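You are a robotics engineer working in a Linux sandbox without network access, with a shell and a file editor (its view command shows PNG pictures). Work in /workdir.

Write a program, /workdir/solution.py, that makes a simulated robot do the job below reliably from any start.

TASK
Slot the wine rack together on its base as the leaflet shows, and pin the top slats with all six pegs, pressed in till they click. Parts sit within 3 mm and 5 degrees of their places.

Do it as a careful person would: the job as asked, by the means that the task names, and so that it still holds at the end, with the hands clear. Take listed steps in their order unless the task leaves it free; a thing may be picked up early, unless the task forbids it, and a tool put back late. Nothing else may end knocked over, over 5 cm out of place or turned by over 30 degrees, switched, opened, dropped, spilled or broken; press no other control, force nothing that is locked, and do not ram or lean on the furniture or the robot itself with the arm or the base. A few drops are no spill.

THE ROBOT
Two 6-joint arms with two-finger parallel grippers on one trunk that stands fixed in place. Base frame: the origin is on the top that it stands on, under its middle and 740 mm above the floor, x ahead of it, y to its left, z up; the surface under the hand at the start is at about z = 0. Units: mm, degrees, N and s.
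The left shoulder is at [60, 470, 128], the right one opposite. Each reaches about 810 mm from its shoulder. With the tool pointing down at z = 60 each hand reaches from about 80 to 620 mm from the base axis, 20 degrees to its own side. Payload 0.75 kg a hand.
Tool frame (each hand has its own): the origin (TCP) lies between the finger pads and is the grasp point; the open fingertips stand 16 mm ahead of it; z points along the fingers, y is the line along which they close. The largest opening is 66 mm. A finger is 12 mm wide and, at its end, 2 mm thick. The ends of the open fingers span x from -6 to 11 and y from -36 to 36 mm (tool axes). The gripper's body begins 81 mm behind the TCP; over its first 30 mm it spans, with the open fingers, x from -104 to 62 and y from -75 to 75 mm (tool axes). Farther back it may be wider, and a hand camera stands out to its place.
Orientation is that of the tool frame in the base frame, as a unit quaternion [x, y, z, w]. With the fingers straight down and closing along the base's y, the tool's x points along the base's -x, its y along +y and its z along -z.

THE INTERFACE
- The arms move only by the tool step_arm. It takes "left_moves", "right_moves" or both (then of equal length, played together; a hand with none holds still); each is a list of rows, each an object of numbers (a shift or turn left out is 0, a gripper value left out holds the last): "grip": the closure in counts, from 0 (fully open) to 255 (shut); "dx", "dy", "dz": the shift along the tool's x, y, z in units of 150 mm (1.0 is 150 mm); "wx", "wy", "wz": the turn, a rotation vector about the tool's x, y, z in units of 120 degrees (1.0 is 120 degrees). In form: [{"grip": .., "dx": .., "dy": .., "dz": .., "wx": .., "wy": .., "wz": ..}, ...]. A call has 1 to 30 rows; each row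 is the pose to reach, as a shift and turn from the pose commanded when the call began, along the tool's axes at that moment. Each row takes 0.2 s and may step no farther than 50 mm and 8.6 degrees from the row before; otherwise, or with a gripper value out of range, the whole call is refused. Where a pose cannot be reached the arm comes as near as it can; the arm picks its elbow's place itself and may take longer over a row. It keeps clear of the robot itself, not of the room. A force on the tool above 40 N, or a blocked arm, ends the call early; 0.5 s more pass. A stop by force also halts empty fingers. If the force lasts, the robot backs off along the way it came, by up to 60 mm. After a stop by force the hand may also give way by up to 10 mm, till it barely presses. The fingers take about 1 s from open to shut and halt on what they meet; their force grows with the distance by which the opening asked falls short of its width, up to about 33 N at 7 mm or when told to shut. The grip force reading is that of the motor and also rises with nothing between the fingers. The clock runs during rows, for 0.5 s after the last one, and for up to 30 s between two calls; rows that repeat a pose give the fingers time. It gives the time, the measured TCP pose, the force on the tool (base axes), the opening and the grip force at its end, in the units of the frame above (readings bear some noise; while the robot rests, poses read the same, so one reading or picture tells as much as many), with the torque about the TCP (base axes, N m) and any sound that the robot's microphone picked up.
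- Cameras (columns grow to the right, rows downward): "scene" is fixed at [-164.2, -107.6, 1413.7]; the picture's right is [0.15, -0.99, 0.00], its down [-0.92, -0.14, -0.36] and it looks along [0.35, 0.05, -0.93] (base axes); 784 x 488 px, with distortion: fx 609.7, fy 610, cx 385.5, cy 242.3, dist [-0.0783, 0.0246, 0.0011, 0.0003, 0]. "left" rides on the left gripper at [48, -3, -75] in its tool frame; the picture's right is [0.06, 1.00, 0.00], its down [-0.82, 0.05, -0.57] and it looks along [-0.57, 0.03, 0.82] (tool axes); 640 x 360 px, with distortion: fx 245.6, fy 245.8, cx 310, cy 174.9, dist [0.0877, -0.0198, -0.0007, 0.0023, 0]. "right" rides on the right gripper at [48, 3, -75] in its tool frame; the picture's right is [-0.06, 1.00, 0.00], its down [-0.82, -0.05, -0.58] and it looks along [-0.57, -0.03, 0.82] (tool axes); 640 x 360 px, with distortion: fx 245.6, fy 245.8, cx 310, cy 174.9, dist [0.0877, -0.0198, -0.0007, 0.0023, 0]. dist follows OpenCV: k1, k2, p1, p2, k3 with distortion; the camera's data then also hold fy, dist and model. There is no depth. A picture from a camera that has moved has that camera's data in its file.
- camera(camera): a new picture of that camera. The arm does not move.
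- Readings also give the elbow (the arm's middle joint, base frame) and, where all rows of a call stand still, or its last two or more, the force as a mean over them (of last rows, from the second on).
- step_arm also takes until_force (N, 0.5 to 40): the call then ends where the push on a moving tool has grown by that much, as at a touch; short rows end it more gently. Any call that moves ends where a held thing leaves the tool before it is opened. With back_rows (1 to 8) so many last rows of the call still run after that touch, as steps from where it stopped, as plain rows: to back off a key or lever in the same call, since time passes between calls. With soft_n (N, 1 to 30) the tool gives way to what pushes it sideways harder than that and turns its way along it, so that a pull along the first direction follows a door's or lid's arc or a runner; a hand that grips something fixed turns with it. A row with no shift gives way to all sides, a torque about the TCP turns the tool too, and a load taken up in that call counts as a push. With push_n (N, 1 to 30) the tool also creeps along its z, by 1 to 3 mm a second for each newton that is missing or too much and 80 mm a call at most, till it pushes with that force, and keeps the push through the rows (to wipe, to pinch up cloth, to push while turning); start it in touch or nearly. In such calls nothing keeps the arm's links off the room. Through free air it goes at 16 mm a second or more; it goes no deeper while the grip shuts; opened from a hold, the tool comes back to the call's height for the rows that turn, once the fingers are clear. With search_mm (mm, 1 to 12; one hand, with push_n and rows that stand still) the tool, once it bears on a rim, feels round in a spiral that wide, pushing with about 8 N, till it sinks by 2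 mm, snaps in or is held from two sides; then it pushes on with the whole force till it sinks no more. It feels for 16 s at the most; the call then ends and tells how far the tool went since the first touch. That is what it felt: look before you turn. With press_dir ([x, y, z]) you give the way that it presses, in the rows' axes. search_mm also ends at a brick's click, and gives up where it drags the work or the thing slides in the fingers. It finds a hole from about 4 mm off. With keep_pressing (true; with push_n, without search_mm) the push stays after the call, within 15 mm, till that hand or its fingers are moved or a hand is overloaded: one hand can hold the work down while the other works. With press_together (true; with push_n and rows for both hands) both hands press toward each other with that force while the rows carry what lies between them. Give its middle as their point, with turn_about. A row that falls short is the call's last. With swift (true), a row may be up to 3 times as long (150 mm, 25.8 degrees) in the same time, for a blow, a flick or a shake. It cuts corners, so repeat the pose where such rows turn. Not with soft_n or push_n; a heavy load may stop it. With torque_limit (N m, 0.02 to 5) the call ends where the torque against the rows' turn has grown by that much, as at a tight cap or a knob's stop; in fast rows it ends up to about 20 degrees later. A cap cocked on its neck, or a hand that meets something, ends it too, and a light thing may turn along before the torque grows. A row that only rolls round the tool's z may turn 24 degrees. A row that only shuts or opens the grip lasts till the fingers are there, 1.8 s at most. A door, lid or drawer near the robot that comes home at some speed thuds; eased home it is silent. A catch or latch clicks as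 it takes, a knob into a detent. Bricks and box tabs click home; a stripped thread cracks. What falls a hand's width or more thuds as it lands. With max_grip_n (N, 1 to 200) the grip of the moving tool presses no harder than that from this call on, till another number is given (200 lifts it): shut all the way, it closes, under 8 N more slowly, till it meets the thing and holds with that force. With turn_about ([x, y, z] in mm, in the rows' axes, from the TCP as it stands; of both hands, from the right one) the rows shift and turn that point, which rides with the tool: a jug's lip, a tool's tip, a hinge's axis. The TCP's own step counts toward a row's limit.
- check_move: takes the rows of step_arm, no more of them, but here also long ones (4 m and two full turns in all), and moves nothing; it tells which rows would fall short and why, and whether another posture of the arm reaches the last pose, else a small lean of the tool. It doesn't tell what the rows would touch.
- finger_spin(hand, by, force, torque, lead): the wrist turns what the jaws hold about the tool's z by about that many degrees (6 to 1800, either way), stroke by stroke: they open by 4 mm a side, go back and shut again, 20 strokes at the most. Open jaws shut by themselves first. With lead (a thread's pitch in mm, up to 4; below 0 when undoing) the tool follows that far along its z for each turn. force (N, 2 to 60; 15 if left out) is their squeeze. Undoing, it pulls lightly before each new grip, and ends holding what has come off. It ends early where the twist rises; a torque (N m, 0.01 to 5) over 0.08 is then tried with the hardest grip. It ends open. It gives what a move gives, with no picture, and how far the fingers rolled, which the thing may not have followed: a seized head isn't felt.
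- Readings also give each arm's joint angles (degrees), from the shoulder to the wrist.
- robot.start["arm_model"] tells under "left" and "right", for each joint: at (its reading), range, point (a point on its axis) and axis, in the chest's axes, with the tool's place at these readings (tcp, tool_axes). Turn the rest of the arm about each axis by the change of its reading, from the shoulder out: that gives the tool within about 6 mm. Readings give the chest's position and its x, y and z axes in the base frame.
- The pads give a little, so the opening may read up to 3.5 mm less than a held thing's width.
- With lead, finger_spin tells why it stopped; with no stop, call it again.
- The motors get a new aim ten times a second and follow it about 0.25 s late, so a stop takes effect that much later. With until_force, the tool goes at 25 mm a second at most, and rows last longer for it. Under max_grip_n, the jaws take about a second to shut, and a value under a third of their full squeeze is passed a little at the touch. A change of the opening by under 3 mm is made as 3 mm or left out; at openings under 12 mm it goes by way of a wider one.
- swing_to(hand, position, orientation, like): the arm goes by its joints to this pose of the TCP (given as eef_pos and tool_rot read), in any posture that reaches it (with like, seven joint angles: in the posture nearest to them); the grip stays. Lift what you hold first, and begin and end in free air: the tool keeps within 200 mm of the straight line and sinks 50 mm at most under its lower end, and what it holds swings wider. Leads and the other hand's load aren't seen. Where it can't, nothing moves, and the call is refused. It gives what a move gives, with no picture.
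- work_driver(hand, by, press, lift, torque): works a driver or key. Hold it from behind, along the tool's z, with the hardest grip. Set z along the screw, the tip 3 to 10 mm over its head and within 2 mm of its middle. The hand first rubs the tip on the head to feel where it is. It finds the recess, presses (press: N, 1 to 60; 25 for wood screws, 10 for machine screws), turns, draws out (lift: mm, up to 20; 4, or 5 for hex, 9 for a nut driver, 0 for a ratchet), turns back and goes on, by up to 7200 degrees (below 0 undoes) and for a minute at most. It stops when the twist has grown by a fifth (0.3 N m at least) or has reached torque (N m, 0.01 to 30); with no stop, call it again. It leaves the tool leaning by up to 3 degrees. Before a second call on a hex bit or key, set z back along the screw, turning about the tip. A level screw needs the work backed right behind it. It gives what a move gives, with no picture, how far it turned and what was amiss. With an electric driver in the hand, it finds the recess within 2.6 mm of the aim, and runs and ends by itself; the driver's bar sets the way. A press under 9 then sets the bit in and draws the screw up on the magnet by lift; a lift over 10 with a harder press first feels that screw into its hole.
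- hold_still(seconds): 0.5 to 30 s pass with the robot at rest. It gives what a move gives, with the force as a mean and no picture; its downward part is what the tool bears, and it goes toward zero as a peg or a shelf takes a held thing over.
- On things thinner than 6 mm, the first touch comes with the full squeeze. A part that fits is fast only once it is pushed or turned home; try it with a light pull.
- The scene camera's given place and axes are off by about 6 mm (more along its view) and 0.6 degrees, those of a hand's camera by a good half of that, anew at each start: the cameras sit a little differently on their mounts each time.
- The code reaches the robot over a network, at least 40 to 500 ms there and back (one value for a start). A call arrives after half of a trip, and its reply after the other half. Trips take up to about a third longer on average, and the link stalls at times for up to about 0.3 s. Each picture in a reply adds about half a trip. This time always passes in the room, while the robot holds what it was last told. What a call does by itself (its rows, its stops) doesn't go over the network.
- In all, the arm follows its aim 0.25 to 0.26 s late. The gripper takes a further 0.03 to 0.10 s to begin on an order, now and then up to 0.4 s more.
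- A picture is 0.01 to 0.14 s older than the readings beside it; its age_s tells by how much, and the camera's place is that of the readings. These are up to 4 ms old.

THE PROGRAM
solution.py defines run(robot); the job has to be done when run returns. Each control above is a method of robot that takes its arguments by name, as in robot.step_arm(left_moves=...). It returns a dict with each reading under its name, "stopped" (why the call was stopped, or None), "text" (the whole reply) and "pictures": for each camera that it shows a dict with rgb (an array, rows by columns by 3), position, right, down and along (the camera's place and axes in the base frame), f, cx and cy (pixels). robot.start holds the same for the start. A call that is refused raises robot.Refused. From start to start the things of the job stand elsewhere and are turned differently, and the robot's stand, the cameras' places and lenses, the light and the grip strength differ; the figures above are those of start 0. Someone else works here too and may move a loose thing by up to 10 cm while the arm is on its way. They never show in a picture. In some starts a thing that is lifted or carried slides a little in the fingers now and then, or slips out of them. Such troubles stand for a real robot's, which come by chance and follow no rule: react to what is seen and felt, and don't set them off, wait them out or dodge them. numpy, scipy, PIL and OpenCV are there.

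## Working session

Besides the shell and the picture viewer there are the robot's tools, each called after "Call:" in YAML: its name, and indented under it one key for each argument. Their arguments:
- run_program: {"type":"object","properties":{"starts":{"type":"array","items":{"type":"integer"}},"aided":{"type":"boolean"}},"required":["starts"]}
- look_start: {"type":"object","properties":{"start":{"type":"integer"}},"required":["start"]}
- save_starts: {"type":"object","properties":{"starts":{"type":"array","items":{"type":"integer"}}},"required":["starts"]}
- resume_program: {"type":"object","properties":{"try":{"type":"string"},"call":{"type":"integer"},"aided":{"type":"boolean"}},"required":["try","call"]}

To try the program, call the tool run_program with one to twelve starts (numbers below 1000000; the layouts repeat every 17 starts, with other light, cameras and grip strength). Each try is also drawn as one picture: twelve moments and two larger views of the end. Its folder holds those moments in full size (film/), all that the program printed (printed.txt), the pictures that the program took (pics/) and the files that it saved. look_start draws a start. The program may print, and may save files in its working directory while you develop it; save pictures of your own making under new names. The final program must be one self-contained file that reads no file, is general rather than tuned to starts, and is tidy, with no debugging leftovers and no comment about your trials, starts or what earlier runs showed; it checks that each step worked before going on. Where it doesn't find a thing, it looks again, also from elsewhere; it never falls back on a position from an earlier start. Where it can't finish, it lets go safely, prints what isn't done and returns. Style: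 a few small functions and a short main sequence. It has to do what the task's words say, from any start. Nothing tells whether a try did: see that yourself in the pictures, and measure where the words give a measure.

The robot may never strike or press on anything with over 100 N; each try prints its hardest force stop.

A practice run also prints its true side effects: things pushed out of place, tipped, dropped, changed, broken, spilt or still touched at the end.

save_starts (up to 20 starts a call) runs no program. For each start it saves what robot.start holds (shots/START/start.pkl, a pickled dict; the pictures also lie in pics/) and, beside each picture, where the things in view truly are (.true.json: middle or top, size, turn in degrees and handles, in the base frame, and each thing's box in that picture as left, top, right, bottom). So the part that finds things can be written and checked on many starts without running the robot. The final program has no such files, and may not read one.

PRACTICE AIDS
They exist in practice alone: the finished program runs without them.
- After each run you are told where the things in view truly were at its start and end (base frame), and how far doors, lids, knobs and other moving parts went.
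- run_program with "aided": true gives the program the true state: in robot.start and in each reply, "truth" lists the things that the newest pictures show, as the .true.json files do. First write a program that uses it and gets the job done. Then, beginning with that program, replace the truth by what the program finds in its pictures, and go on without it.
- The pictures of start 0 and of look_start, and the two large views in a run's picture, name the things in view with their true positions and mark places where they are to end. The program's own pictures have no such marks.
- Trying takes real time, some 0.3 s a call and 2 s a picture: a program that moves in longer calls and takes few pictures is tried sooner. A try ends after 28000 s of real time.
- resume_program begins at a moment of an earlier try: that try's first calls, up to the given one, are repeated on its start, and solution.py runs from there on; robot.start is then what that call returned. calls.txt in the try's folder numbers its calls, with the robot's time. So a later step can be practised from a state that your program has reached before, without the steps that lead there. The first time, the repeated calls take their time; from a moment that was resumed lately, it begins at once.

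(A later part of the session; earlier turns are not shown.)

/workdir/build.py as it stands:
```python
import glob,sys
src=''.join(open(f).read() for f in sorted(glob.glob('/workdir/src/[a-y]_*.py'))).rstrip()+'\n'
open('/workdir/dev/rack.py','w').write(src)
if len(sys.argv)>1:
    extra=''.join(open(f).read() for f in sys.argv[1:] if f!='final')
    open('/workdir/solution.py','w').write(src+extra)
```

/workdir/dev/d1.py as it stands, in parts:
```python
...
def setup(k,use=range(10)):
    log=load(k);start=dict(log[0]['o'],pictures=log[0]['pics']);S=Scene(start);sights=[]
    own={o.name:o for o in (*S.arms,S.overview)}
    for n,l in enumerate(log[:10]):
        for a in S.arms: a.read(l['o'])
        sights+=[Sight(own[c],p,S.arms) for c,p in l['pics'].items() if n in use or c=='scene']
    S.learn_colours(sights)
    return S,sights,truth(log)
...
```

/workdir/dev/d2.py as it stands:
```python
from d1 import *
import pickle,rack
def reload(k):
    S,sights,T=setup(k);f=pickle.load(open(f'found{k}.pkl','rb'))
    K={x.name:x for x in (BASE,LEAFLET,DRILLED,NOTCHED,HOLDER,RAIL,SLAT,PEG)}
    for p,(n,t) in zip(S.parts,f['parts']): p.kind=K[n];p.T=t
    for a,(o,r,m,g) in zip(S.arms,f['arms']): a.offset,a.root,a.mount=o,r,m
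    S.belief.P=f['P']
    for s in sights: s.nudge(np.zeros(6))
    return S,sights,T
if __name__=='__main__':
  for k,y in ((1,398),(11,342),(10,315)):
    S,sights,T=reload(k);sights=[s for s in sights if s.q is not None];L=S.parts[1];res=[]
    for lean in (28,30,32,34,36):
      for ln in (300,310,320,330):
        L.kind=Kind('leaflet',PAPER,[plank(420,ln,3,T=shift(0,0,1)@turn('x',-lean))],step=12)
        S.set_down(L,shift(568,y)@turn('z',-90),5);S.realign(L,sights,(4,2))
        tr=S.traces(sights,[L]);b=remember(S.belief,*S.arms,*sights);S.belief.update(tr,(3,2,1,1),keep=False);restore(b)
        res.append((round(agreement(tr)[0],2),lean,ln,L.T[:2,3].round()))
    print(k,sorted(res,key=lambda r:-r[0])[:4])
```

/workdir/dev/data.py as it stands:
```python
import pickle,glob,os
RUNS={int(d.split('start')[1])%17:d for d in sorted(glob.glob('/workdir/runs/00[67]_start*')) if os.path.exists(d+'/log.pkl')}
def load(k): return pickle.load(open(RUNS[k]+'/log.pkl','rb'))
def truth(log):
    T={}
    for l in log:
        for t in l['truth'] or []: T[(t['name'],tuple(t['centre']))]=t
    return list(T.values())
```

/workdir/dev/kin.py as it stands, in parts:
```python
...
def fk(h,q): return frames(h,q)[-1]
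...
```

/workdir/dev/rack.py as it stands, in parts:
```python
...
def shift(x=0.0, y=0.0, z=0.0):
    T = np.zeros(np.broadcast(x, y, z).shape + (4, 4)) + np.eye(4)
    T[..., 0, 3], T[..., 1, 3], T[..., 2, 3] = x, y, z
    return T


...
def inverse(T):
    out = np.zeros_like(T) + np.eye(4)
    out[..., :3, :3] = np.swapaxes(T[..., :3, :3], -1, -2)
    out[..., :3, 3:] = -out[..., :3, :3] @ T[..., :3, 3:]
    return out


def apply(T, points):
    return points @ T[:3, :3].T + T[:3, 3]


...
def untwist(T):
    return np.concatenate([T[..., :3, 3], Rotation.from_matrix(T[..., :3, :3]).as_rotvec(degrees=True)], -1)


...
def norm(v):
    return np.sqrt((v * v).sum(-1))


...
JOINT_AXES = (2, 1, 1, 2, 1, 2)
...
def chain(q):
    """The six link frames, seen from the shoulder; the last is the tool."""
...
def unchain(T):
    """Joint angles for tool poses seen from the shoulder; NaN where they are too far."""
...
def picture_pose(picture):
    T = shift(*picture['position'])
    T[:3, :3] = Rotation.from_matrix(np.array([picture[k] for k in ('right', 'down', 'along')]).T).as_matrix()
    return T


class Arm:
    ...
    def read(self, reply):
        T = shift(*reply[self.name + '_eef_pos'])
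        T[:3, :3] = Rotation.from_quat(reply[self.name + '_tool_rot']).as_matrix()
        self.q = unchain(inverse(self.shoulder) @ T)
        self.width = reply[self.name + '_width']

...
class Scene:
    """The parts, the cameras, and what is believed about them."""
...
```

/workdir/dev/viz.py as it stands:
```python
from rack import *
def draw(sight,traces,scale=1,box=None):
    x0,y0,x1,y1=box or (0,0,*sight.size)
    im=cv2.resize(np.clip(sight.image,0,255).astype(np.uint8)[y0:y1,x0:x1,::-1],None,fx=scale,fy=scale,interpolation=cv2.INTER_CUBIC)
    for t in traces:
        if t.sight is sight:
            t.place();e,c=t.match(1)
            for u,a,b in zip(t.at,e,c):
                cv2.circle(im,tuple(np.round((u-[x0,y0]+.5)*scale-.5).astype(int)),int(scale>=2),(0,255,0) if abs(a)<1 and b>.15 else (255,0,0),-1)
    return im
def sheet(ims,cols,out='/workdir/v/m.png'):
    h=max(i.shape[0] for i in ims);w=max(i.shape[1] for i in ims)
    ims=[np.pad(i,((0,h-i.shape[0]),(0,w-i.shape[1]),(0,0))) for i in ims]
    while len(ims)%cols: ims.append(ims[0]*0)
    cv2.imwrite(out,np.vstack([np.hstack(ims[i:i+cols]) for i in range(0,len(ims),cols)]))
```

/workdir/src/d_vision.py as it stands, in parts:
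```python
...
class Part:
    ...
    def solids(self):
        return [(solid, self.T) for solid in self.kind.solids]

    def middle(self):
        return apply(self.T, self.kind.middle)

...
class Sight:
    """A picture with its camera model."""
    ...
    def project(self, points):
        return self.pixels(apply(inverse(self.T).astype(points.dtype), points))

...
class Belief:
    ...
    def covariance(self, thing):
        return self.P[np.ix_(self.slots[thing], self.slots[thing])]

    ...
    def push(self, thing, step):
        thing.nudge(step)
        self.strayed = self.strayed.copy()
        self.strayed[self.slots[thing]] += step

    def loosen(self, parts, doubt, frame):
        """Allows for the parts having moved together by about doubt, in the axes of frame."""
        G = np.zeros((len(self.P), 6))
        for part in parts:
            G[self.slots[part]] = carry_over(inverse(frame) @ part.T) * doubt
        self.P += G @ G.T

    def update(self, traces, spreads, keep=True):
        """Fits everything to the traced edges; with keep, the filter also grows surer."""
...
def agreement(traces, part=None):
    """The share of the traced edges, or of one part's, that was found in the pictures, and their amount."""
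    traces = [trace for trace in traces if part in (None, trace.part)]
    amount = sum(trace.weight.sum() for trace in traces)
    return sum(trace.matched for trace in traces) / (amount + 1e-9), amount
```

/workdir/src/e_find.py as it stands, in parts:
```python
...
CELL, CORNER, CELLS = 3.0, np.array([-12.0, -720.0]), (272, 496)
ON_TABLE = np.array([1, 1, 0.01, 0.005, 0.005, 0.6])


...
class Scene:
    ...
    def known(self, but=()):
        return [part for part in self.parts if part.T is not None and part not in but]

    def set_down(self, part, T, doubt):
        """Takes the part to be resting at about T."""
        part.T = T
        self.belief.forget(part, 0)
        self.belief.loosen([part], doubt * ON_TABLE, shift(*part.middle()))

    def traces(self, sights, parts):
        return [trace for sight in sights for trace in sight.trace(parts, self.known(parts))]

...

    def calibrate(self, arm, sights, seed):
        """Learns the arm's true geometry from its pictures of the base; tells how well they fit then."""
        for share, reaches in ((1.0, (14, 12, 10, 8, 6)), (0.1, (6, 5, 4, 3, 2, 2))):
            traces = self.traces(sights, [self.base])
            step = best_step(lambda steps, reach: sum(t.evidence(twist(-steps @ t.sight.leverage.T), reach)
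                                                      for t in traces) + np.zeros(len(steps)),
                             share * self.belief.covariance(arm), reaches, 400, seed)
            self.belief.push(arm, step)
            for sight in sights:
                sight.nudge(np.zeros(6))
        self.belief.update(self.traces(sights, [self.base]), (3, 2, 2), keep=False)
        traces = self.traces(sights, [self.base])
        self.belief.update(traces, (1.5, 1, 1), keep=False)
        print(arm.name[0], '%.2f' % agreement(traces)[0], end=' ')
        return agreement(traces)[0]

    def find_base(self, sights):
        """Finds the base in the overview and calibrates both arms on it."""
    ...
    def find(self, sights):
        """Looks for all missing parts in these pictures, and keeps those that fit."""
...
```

View /workdir/v/m.png

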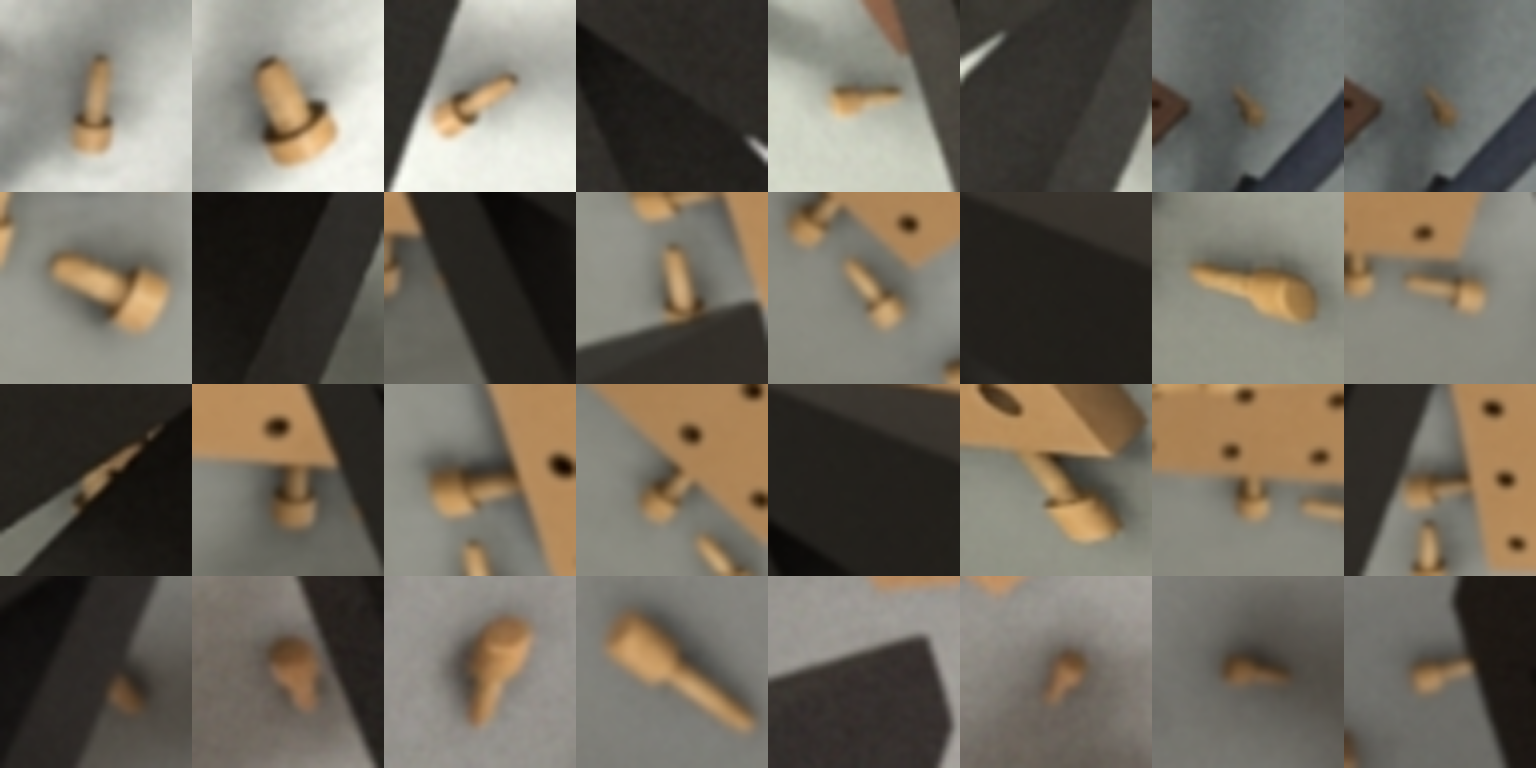

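```bash
cd /workdir; cat > dev/sub.py <<'E'
def sub(f,a,b,n=1):
    f='/workdir/src/'+f if '/' not in f else f
    s=open(f).read();assert s.count(a)>=1,(f,a);assert n!=1 or s.count(a)==1,('many',f,a);open(f,'w').write(s.replace(a,b))
E
cd dev; python3 - <<'E'
from sub import sub
f='e_find.py'
sub(f,"ON_TABLE = np.array([1, 1, 0.01, 0.005, 0.005, 0.6])\n","")
sub(f,"self.belief.loosen([part], doubt * ON_TABLE, shift(*part.middle()))","""heading = 120 / norm(part.kind.high - part.kind.low)
        self.belief.loosen([part], doubt * np.array([1, 1, 0.01, 0.005, 0.005, heading]), shift(*part.middle()))""")
E
cd ..; python3 build.py; cd dev; (python3 d1.py 6 9 > /tmp/a.txt & python3 d1.py 11 13 >/tmp/b.txt; wait); cat /tmp/a.txt /tmp/b.txt; cat > d5.py <<'E'
from d2 import *
S,sights,T=setup(13);S.find_base(sights);print(untwist(inverse(picture_pose(load(13)[0]['pics']['scene']))@S.overview.T),S.base.T[:3,3],np.degrees(np.arctan2(S.base.T[1,0],S.base.T[0,0])),[t for t in T if 'base' in t['name']])
S.find(sights);print(untwist(inverse(picture_pose(load(13)[0]['pics']['scene']))@S.overview.T),S.base.T[:3,3],np.degrees(np.arctan2(S.base.T[1,0],S.base.T[0,0])))
sc=[s for s in sights if s.q is None];tr=S.traces(sc,S.known())
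sheet([draw(s,tr,2,(200,100,650,400)) for s in sc[1:]],2)
E
python3 d5.py
```

```text
l 0.92 r 0.86 rej peg 0.33 6 base [ 0.3  3.1 -0.1] [1.4 2.7] [] 3.7 15.8 scene 0.81 [array([548.9, 294.8])]
     b88 p81 n81 d81 d81 n84 r82 r86 r84 r85 s86 s86 s76 l79 p68 p66 p72 p76 p64 p71
l 0.89 r 0.70 r 0.51 r 0.70 r 0.70 r 0.70 rej peg 0.35 rej peg 0.32 9 base [-2.1 -0.8 -0.1] [-3.7 -1.3] [] 5.6 14.9 scene 0.85 [array([563.9, 339.7])]
     b83 p83 n83 n85 d80 d79 r84 r84 r87 r89 s90 s85 s85 l75 p77 p67 p72 p75 p70 p73
l 0.85 r 0.62 r 0.73 r 0.73 r 0.73 r 0.73 11 base [1.4 4.4 0.3] [1.4 4.5] [] 5.3 13.3 scene 0.85 [array([570.3, 357.7])]
     b81 p77 d79 n81 n82 d76 r86 r85 r84 r83 s95 s98 s78 l85 p63 p76 p71 p64 p69 p55
l 0.85 r 0.61 r 0.70 r 0.70 r 0.70 r 0.69 13 base [ 1.5 -1.4 -0. ] [ 1.6 -2. ] [] 5.5 12.6 scene 0.54 [array([570.2, 366.6])]
     b77 p76 n82 n77 d78 d78 r78 r72 r78 r77 s86 s73 s71 l76 p64 p65 p59 p64 p56 p59
l 0.85 r 0.61 r 0.70 r 0.70 r 0.70 r 0.69 [-0.6 -0.6 -9.9  0.4 -0.2  0. ] [363.5  61.6  -0. ] 86.52236870326836 [{'name': 'wine rack base', 'centre': [362.0, 63.0, 18.0], 'size': [225.0, 170.0, 36.0], 'yaw': -93.0, 'tilt': 0, 'foot_top_z': [0.0, 36.0]}]
[-3.4 -9.5 -8.8  0.  -0.1  0.6] [364.3  60.9  -0.3] 86.54463953741067
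```

View /workdir/v/m.png

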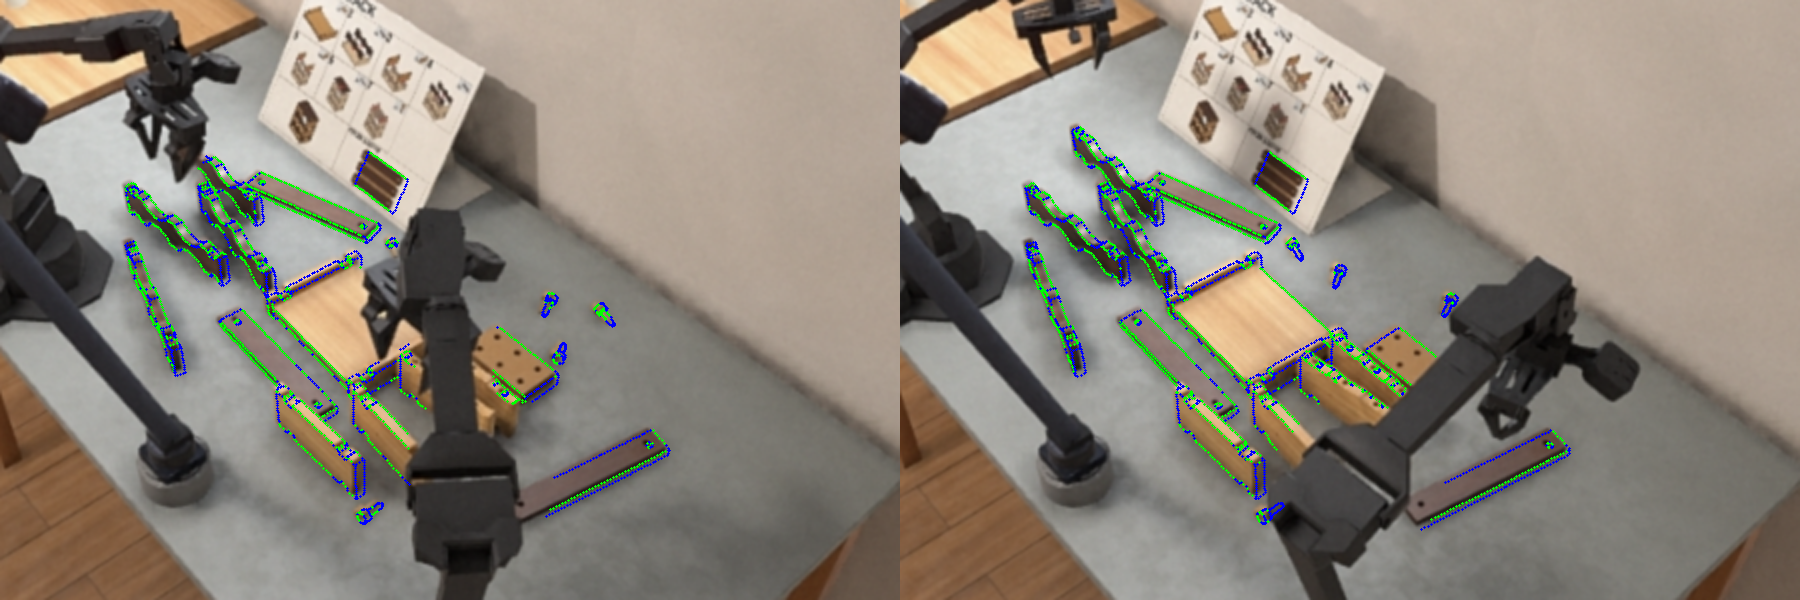

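```bash
cd /workdir/dev; python3 - <<'E'
from sub import sub
f='e_find.py'
sub(f,'''    def calibrate(self, arm, sights, seed):
        """Learns the arm's true geometry from its pictures of the base; tells how well they fit then."""
        for share, reaches in ((1.0, (14, 12, 10, 8, 6)), (0.1, (6, 5, 4, 3, 2, 2))):
            traces = self.traces(sights, [self.base])''','''    def calibrate(self, owner, sights, seed=0):
        """Learns a camera's true geometry from its pictures of the known parts; tells how well they fit then."""
        for share, reaches in ((1.0, (14, 12, 10, 8, 6)), (0.1, (6, 5, 4, 3, 2, 2))):
            traces = self.traces(sights, self.known())''')
sub(f,'''share * self.belief.covariance(arm), reaches, 400, seed)
            self.belief.push(arm, step)''','''share * self.belief.covariance(owner), reaches, 400, seed)
            self.belief.push(owner, step)''')
sub(f,'''        self.belief.update(self.traces(sights, [self.base]), (3, 2, 2), keep=False)
        traces = self.traces(sights, [self.base])
''','''        self.belief.update(self.traces(sights, self.known()), (3, 2, 2), keep=False)
        traces = self.traces(sights, self.known())
''')
sub(f,"        print(arm.name[0], '%.2f' % agreement(traces)[0], end=' ')\n","")
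E
cd ..; python3 build.py; cd dev; cat > d5.py <<'E'
from d2 import *
S,sights,T=reload(0);log=load(0);ims=[]
def wire(s,arm,q,sc,box):
    im=draw(s,[],sc,box)
    for k,(h,A) in enumerate(arm.solids(q)):
        C=apply(A,h.corners);L=apply(inverse(s.T),C)
        if (L[:,2]<20).any(): continue
        P=np.array([a+(b-a)*t for a in C for b in C for t in np.linspace(0,1,5)])
        u=(s.project(P)-box[:2]+.5)*sc-.5
        cv2.polylines(im,[cv2.convexHull(np.round(u).astype(np.int32))],True,[(0,255,0),(0,255,255),(255,0,255),(255,255,0)][k%4],1)
    return np.clip((im/255.)**.6*255,0,255).astype(np.uint8)
for n in (10,11,12,13,14,16):
    l=log[n]
    for a in S.arms: a.read(l['o'])
    s=Sight(S.arms[0],l['pics']['left'],S.arms)
    ims.append(wire(s,S.arms[1],S.arms[1].q,2,(130,0,500,250)))
sheet(ims,2)
E
python3 d5.py
```

```text
(no output)
```

View /workdir/v/m.png

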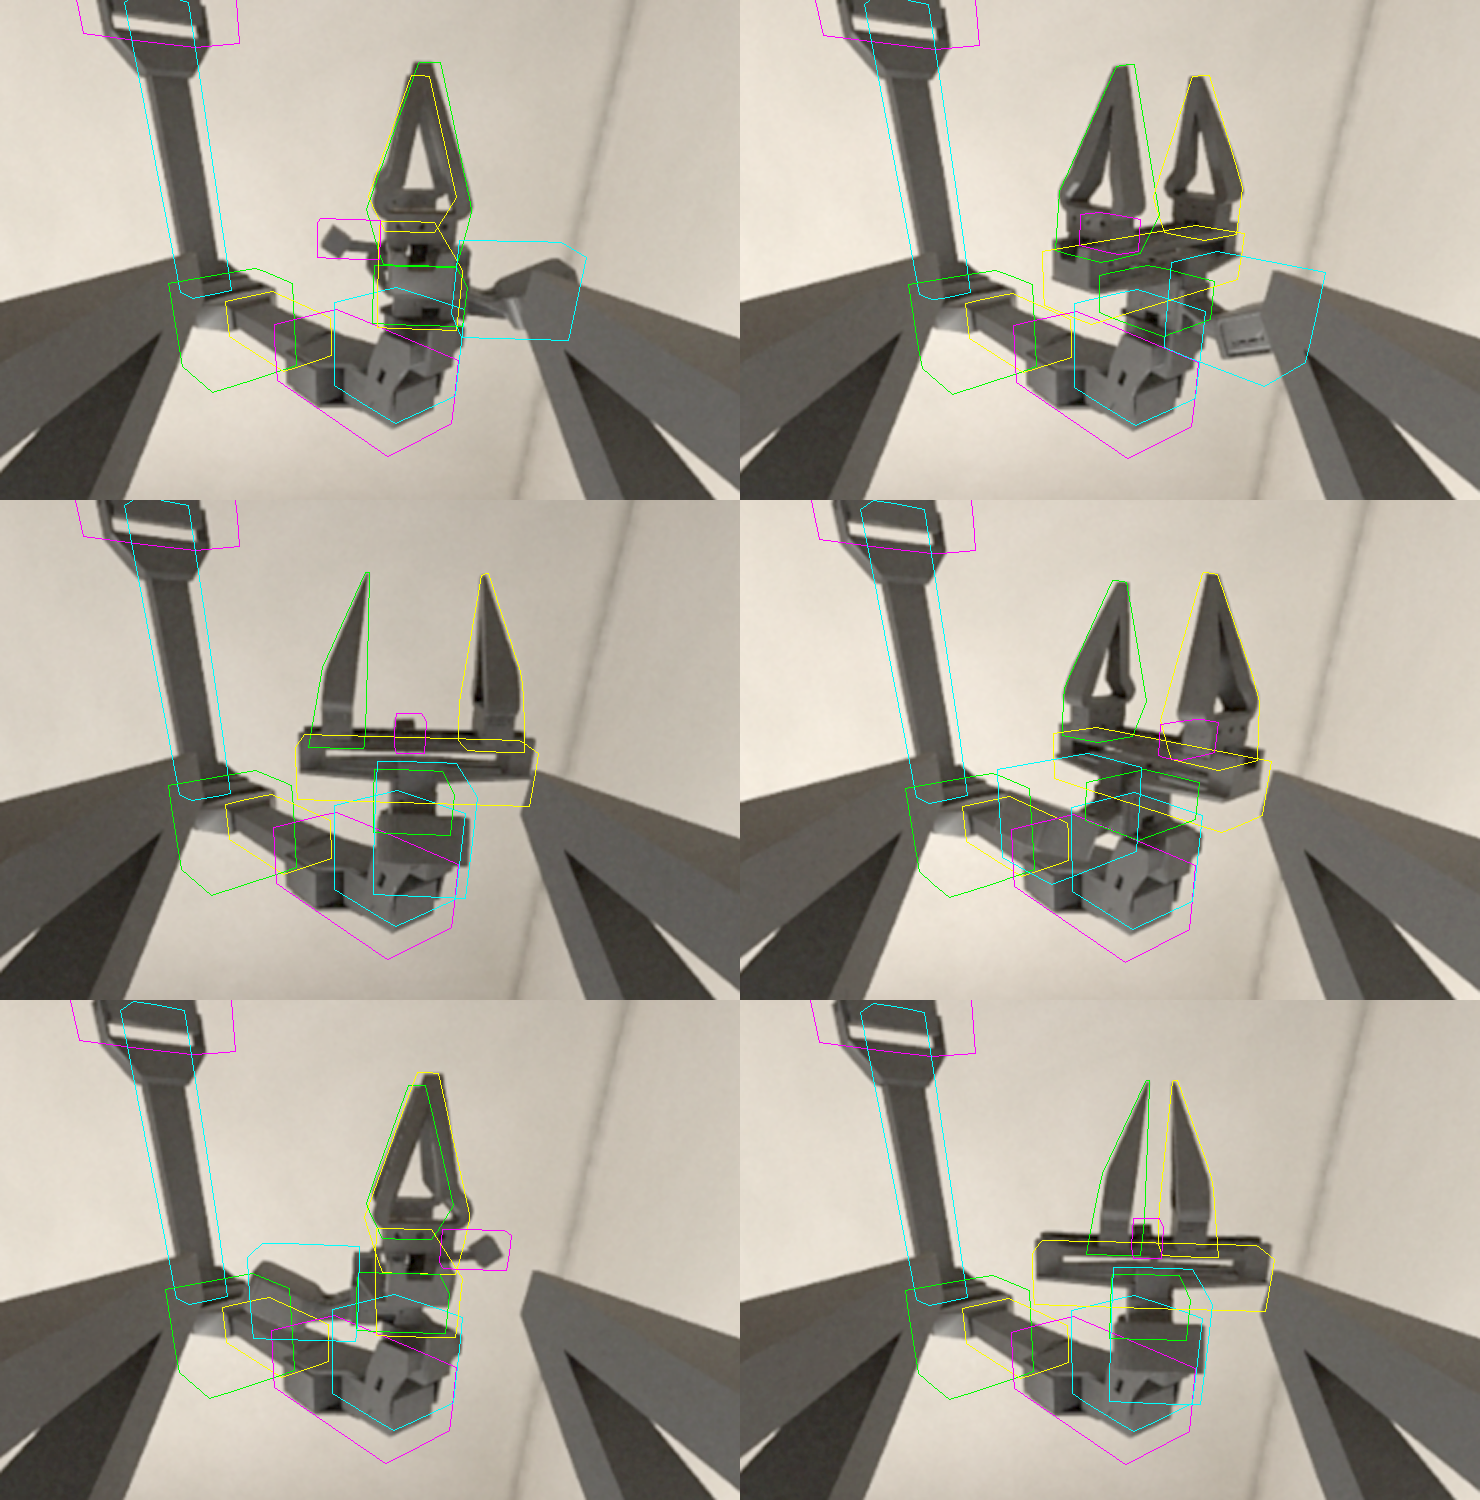

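```bash
cd /workdir/dev; cat > d6.py <<'E'
from rack import *
from data import *
import kin
np.set_printoptions(precision=2,suppress=True,linewidth=200)
R=[]
for k in range(17):
    log=load(k);start=dict(log[0]['o'],pictures=log[0]['pics']);S=Scene(start)
    for a in S.arms:
        prev=None
        for l in log[1:]:
            a.read(l['o']);c=unchain(inverse(a.shoulder)@kin.fk(a.name,l['aim'][a.name]))
            F=[a.shoulder@f for f in chain(a.q)];p=F[5][:3,3]
            J=np.array([np.r_[np.cross(f[:3,ax],p-f[:3,3])/1000,f[:3,ax]] for f,ax in zip(F,JOINT_AXES)])
            tau=J@np.r_[l['o'][a.name+'_force'],l['o'][a.name+'_torque']]
            # lever arms of the upper arm, forearm, hand
            g=[[np.cross(F[j][:3,JOINT_AXES[j]],F[i][:3,2])[2]*(i>=j) for i in (1,2,5)]+[np.cross(F[j][:3,JOINT_AXES[j]],F[i][:3,0])[2]*(i>=j) for i in (1,5)] for j in range(6)]
            if prev is not None: R.append((k,a.q-c,tau,np.array(g),np.sign(c-prev)*(np.abs(c-prev)>3)))
            prev=c
for j in range(6):
    X=np.array([np.r_[r[2][j],r[3][j],1] for r in R]);y=np.array([r[1][j] for r in R]);s=np.array([r[4][j] for r in R])
    w=np.linalg.lstsq(X,y,rcond=1e-6)[0];print(j,'deg/Nm, grav..',w,'kp',57.3/w[0],'res',(X@w-y).std(),y.std())
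    m=s!=0;X2=np.c_[s,X[:,1:]][m];w=np.linalg.lstsq(X2,y[m],rcond=1e-6)[0];print('    play',w,'res',(X2@w-y[m]).std(), 'tau/sign',np.mean(X[m,0]*s[m]))
E
python3 d6.py
```

```text
0 deg/Nm, grav.. [ 0.31  0.    0.    0.    0.    0.   -0.01] kp 183.53646217916338 res 0.23909958263681025 0.25082494751634804
    play [-0.19  0.    0.    0.    0.    0.   -0.  ] res 0.17409346828641964 tau/sign -0.09631467153284669
1 deg/Nm, grav.. [  0.04   3.52  10.43   2.34 -37.01   0.58 -25.83] kp 1409.2756587465299 res 0.5499531148156082 0.7384122160589581
    play [-0.79 -1.35  2.66  0.69 -6.79 -0.09 -3.04] res 0.18095302979010713 tau/sign 0.169421718769064
2 deg/Nm, grav.. [ 0.24 -0.   -3.09 -0.21  0.    0.05 -2.74] kp 242.36104996081727 res 0.2499090978811939 0.438683300752755
    play [-0.46  0.   -1.77  0.28  0.    0.09 -1.32] res 0.2745506441546689 tau/sign -1.54950008338618
3 deg/Nm, grav.. [ 0.09 -0.    0.   -1.19  0.   -0.04 -0.01] kp 604.341251724831 res 0.14732869922335423 0.2465272927742516
    play [-0.07 -0.    0.   -1.06  0.   -0.04 -0.01] res 0.12787170328760783 tau/sign -0.03214284726286028
4 deg/Nm, grav.. [ 0.12  0.    0.   -0.38  0.   -0.11  0.05] kp 475.8892438527707 res 0.23193024750883132 0.2951316806262082
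    play [-0.22  0.   -0.   -0.08  0.   -0.05 -0.01] res 0.1882376043443862 tau/sign -0.6446799987340684
5 deg/Nm, grav.. [ 3.85 -0.    0.    0.    0.    3.71 -0.  ] kp 14.888747320463507 res 0.26835666776361106 0.29476042243009387
    play [-0.2  -0.    0.    0.    0.    2.91  0.  ] res 0.20555685686829225 tau/sign -0.01114130234371098
```

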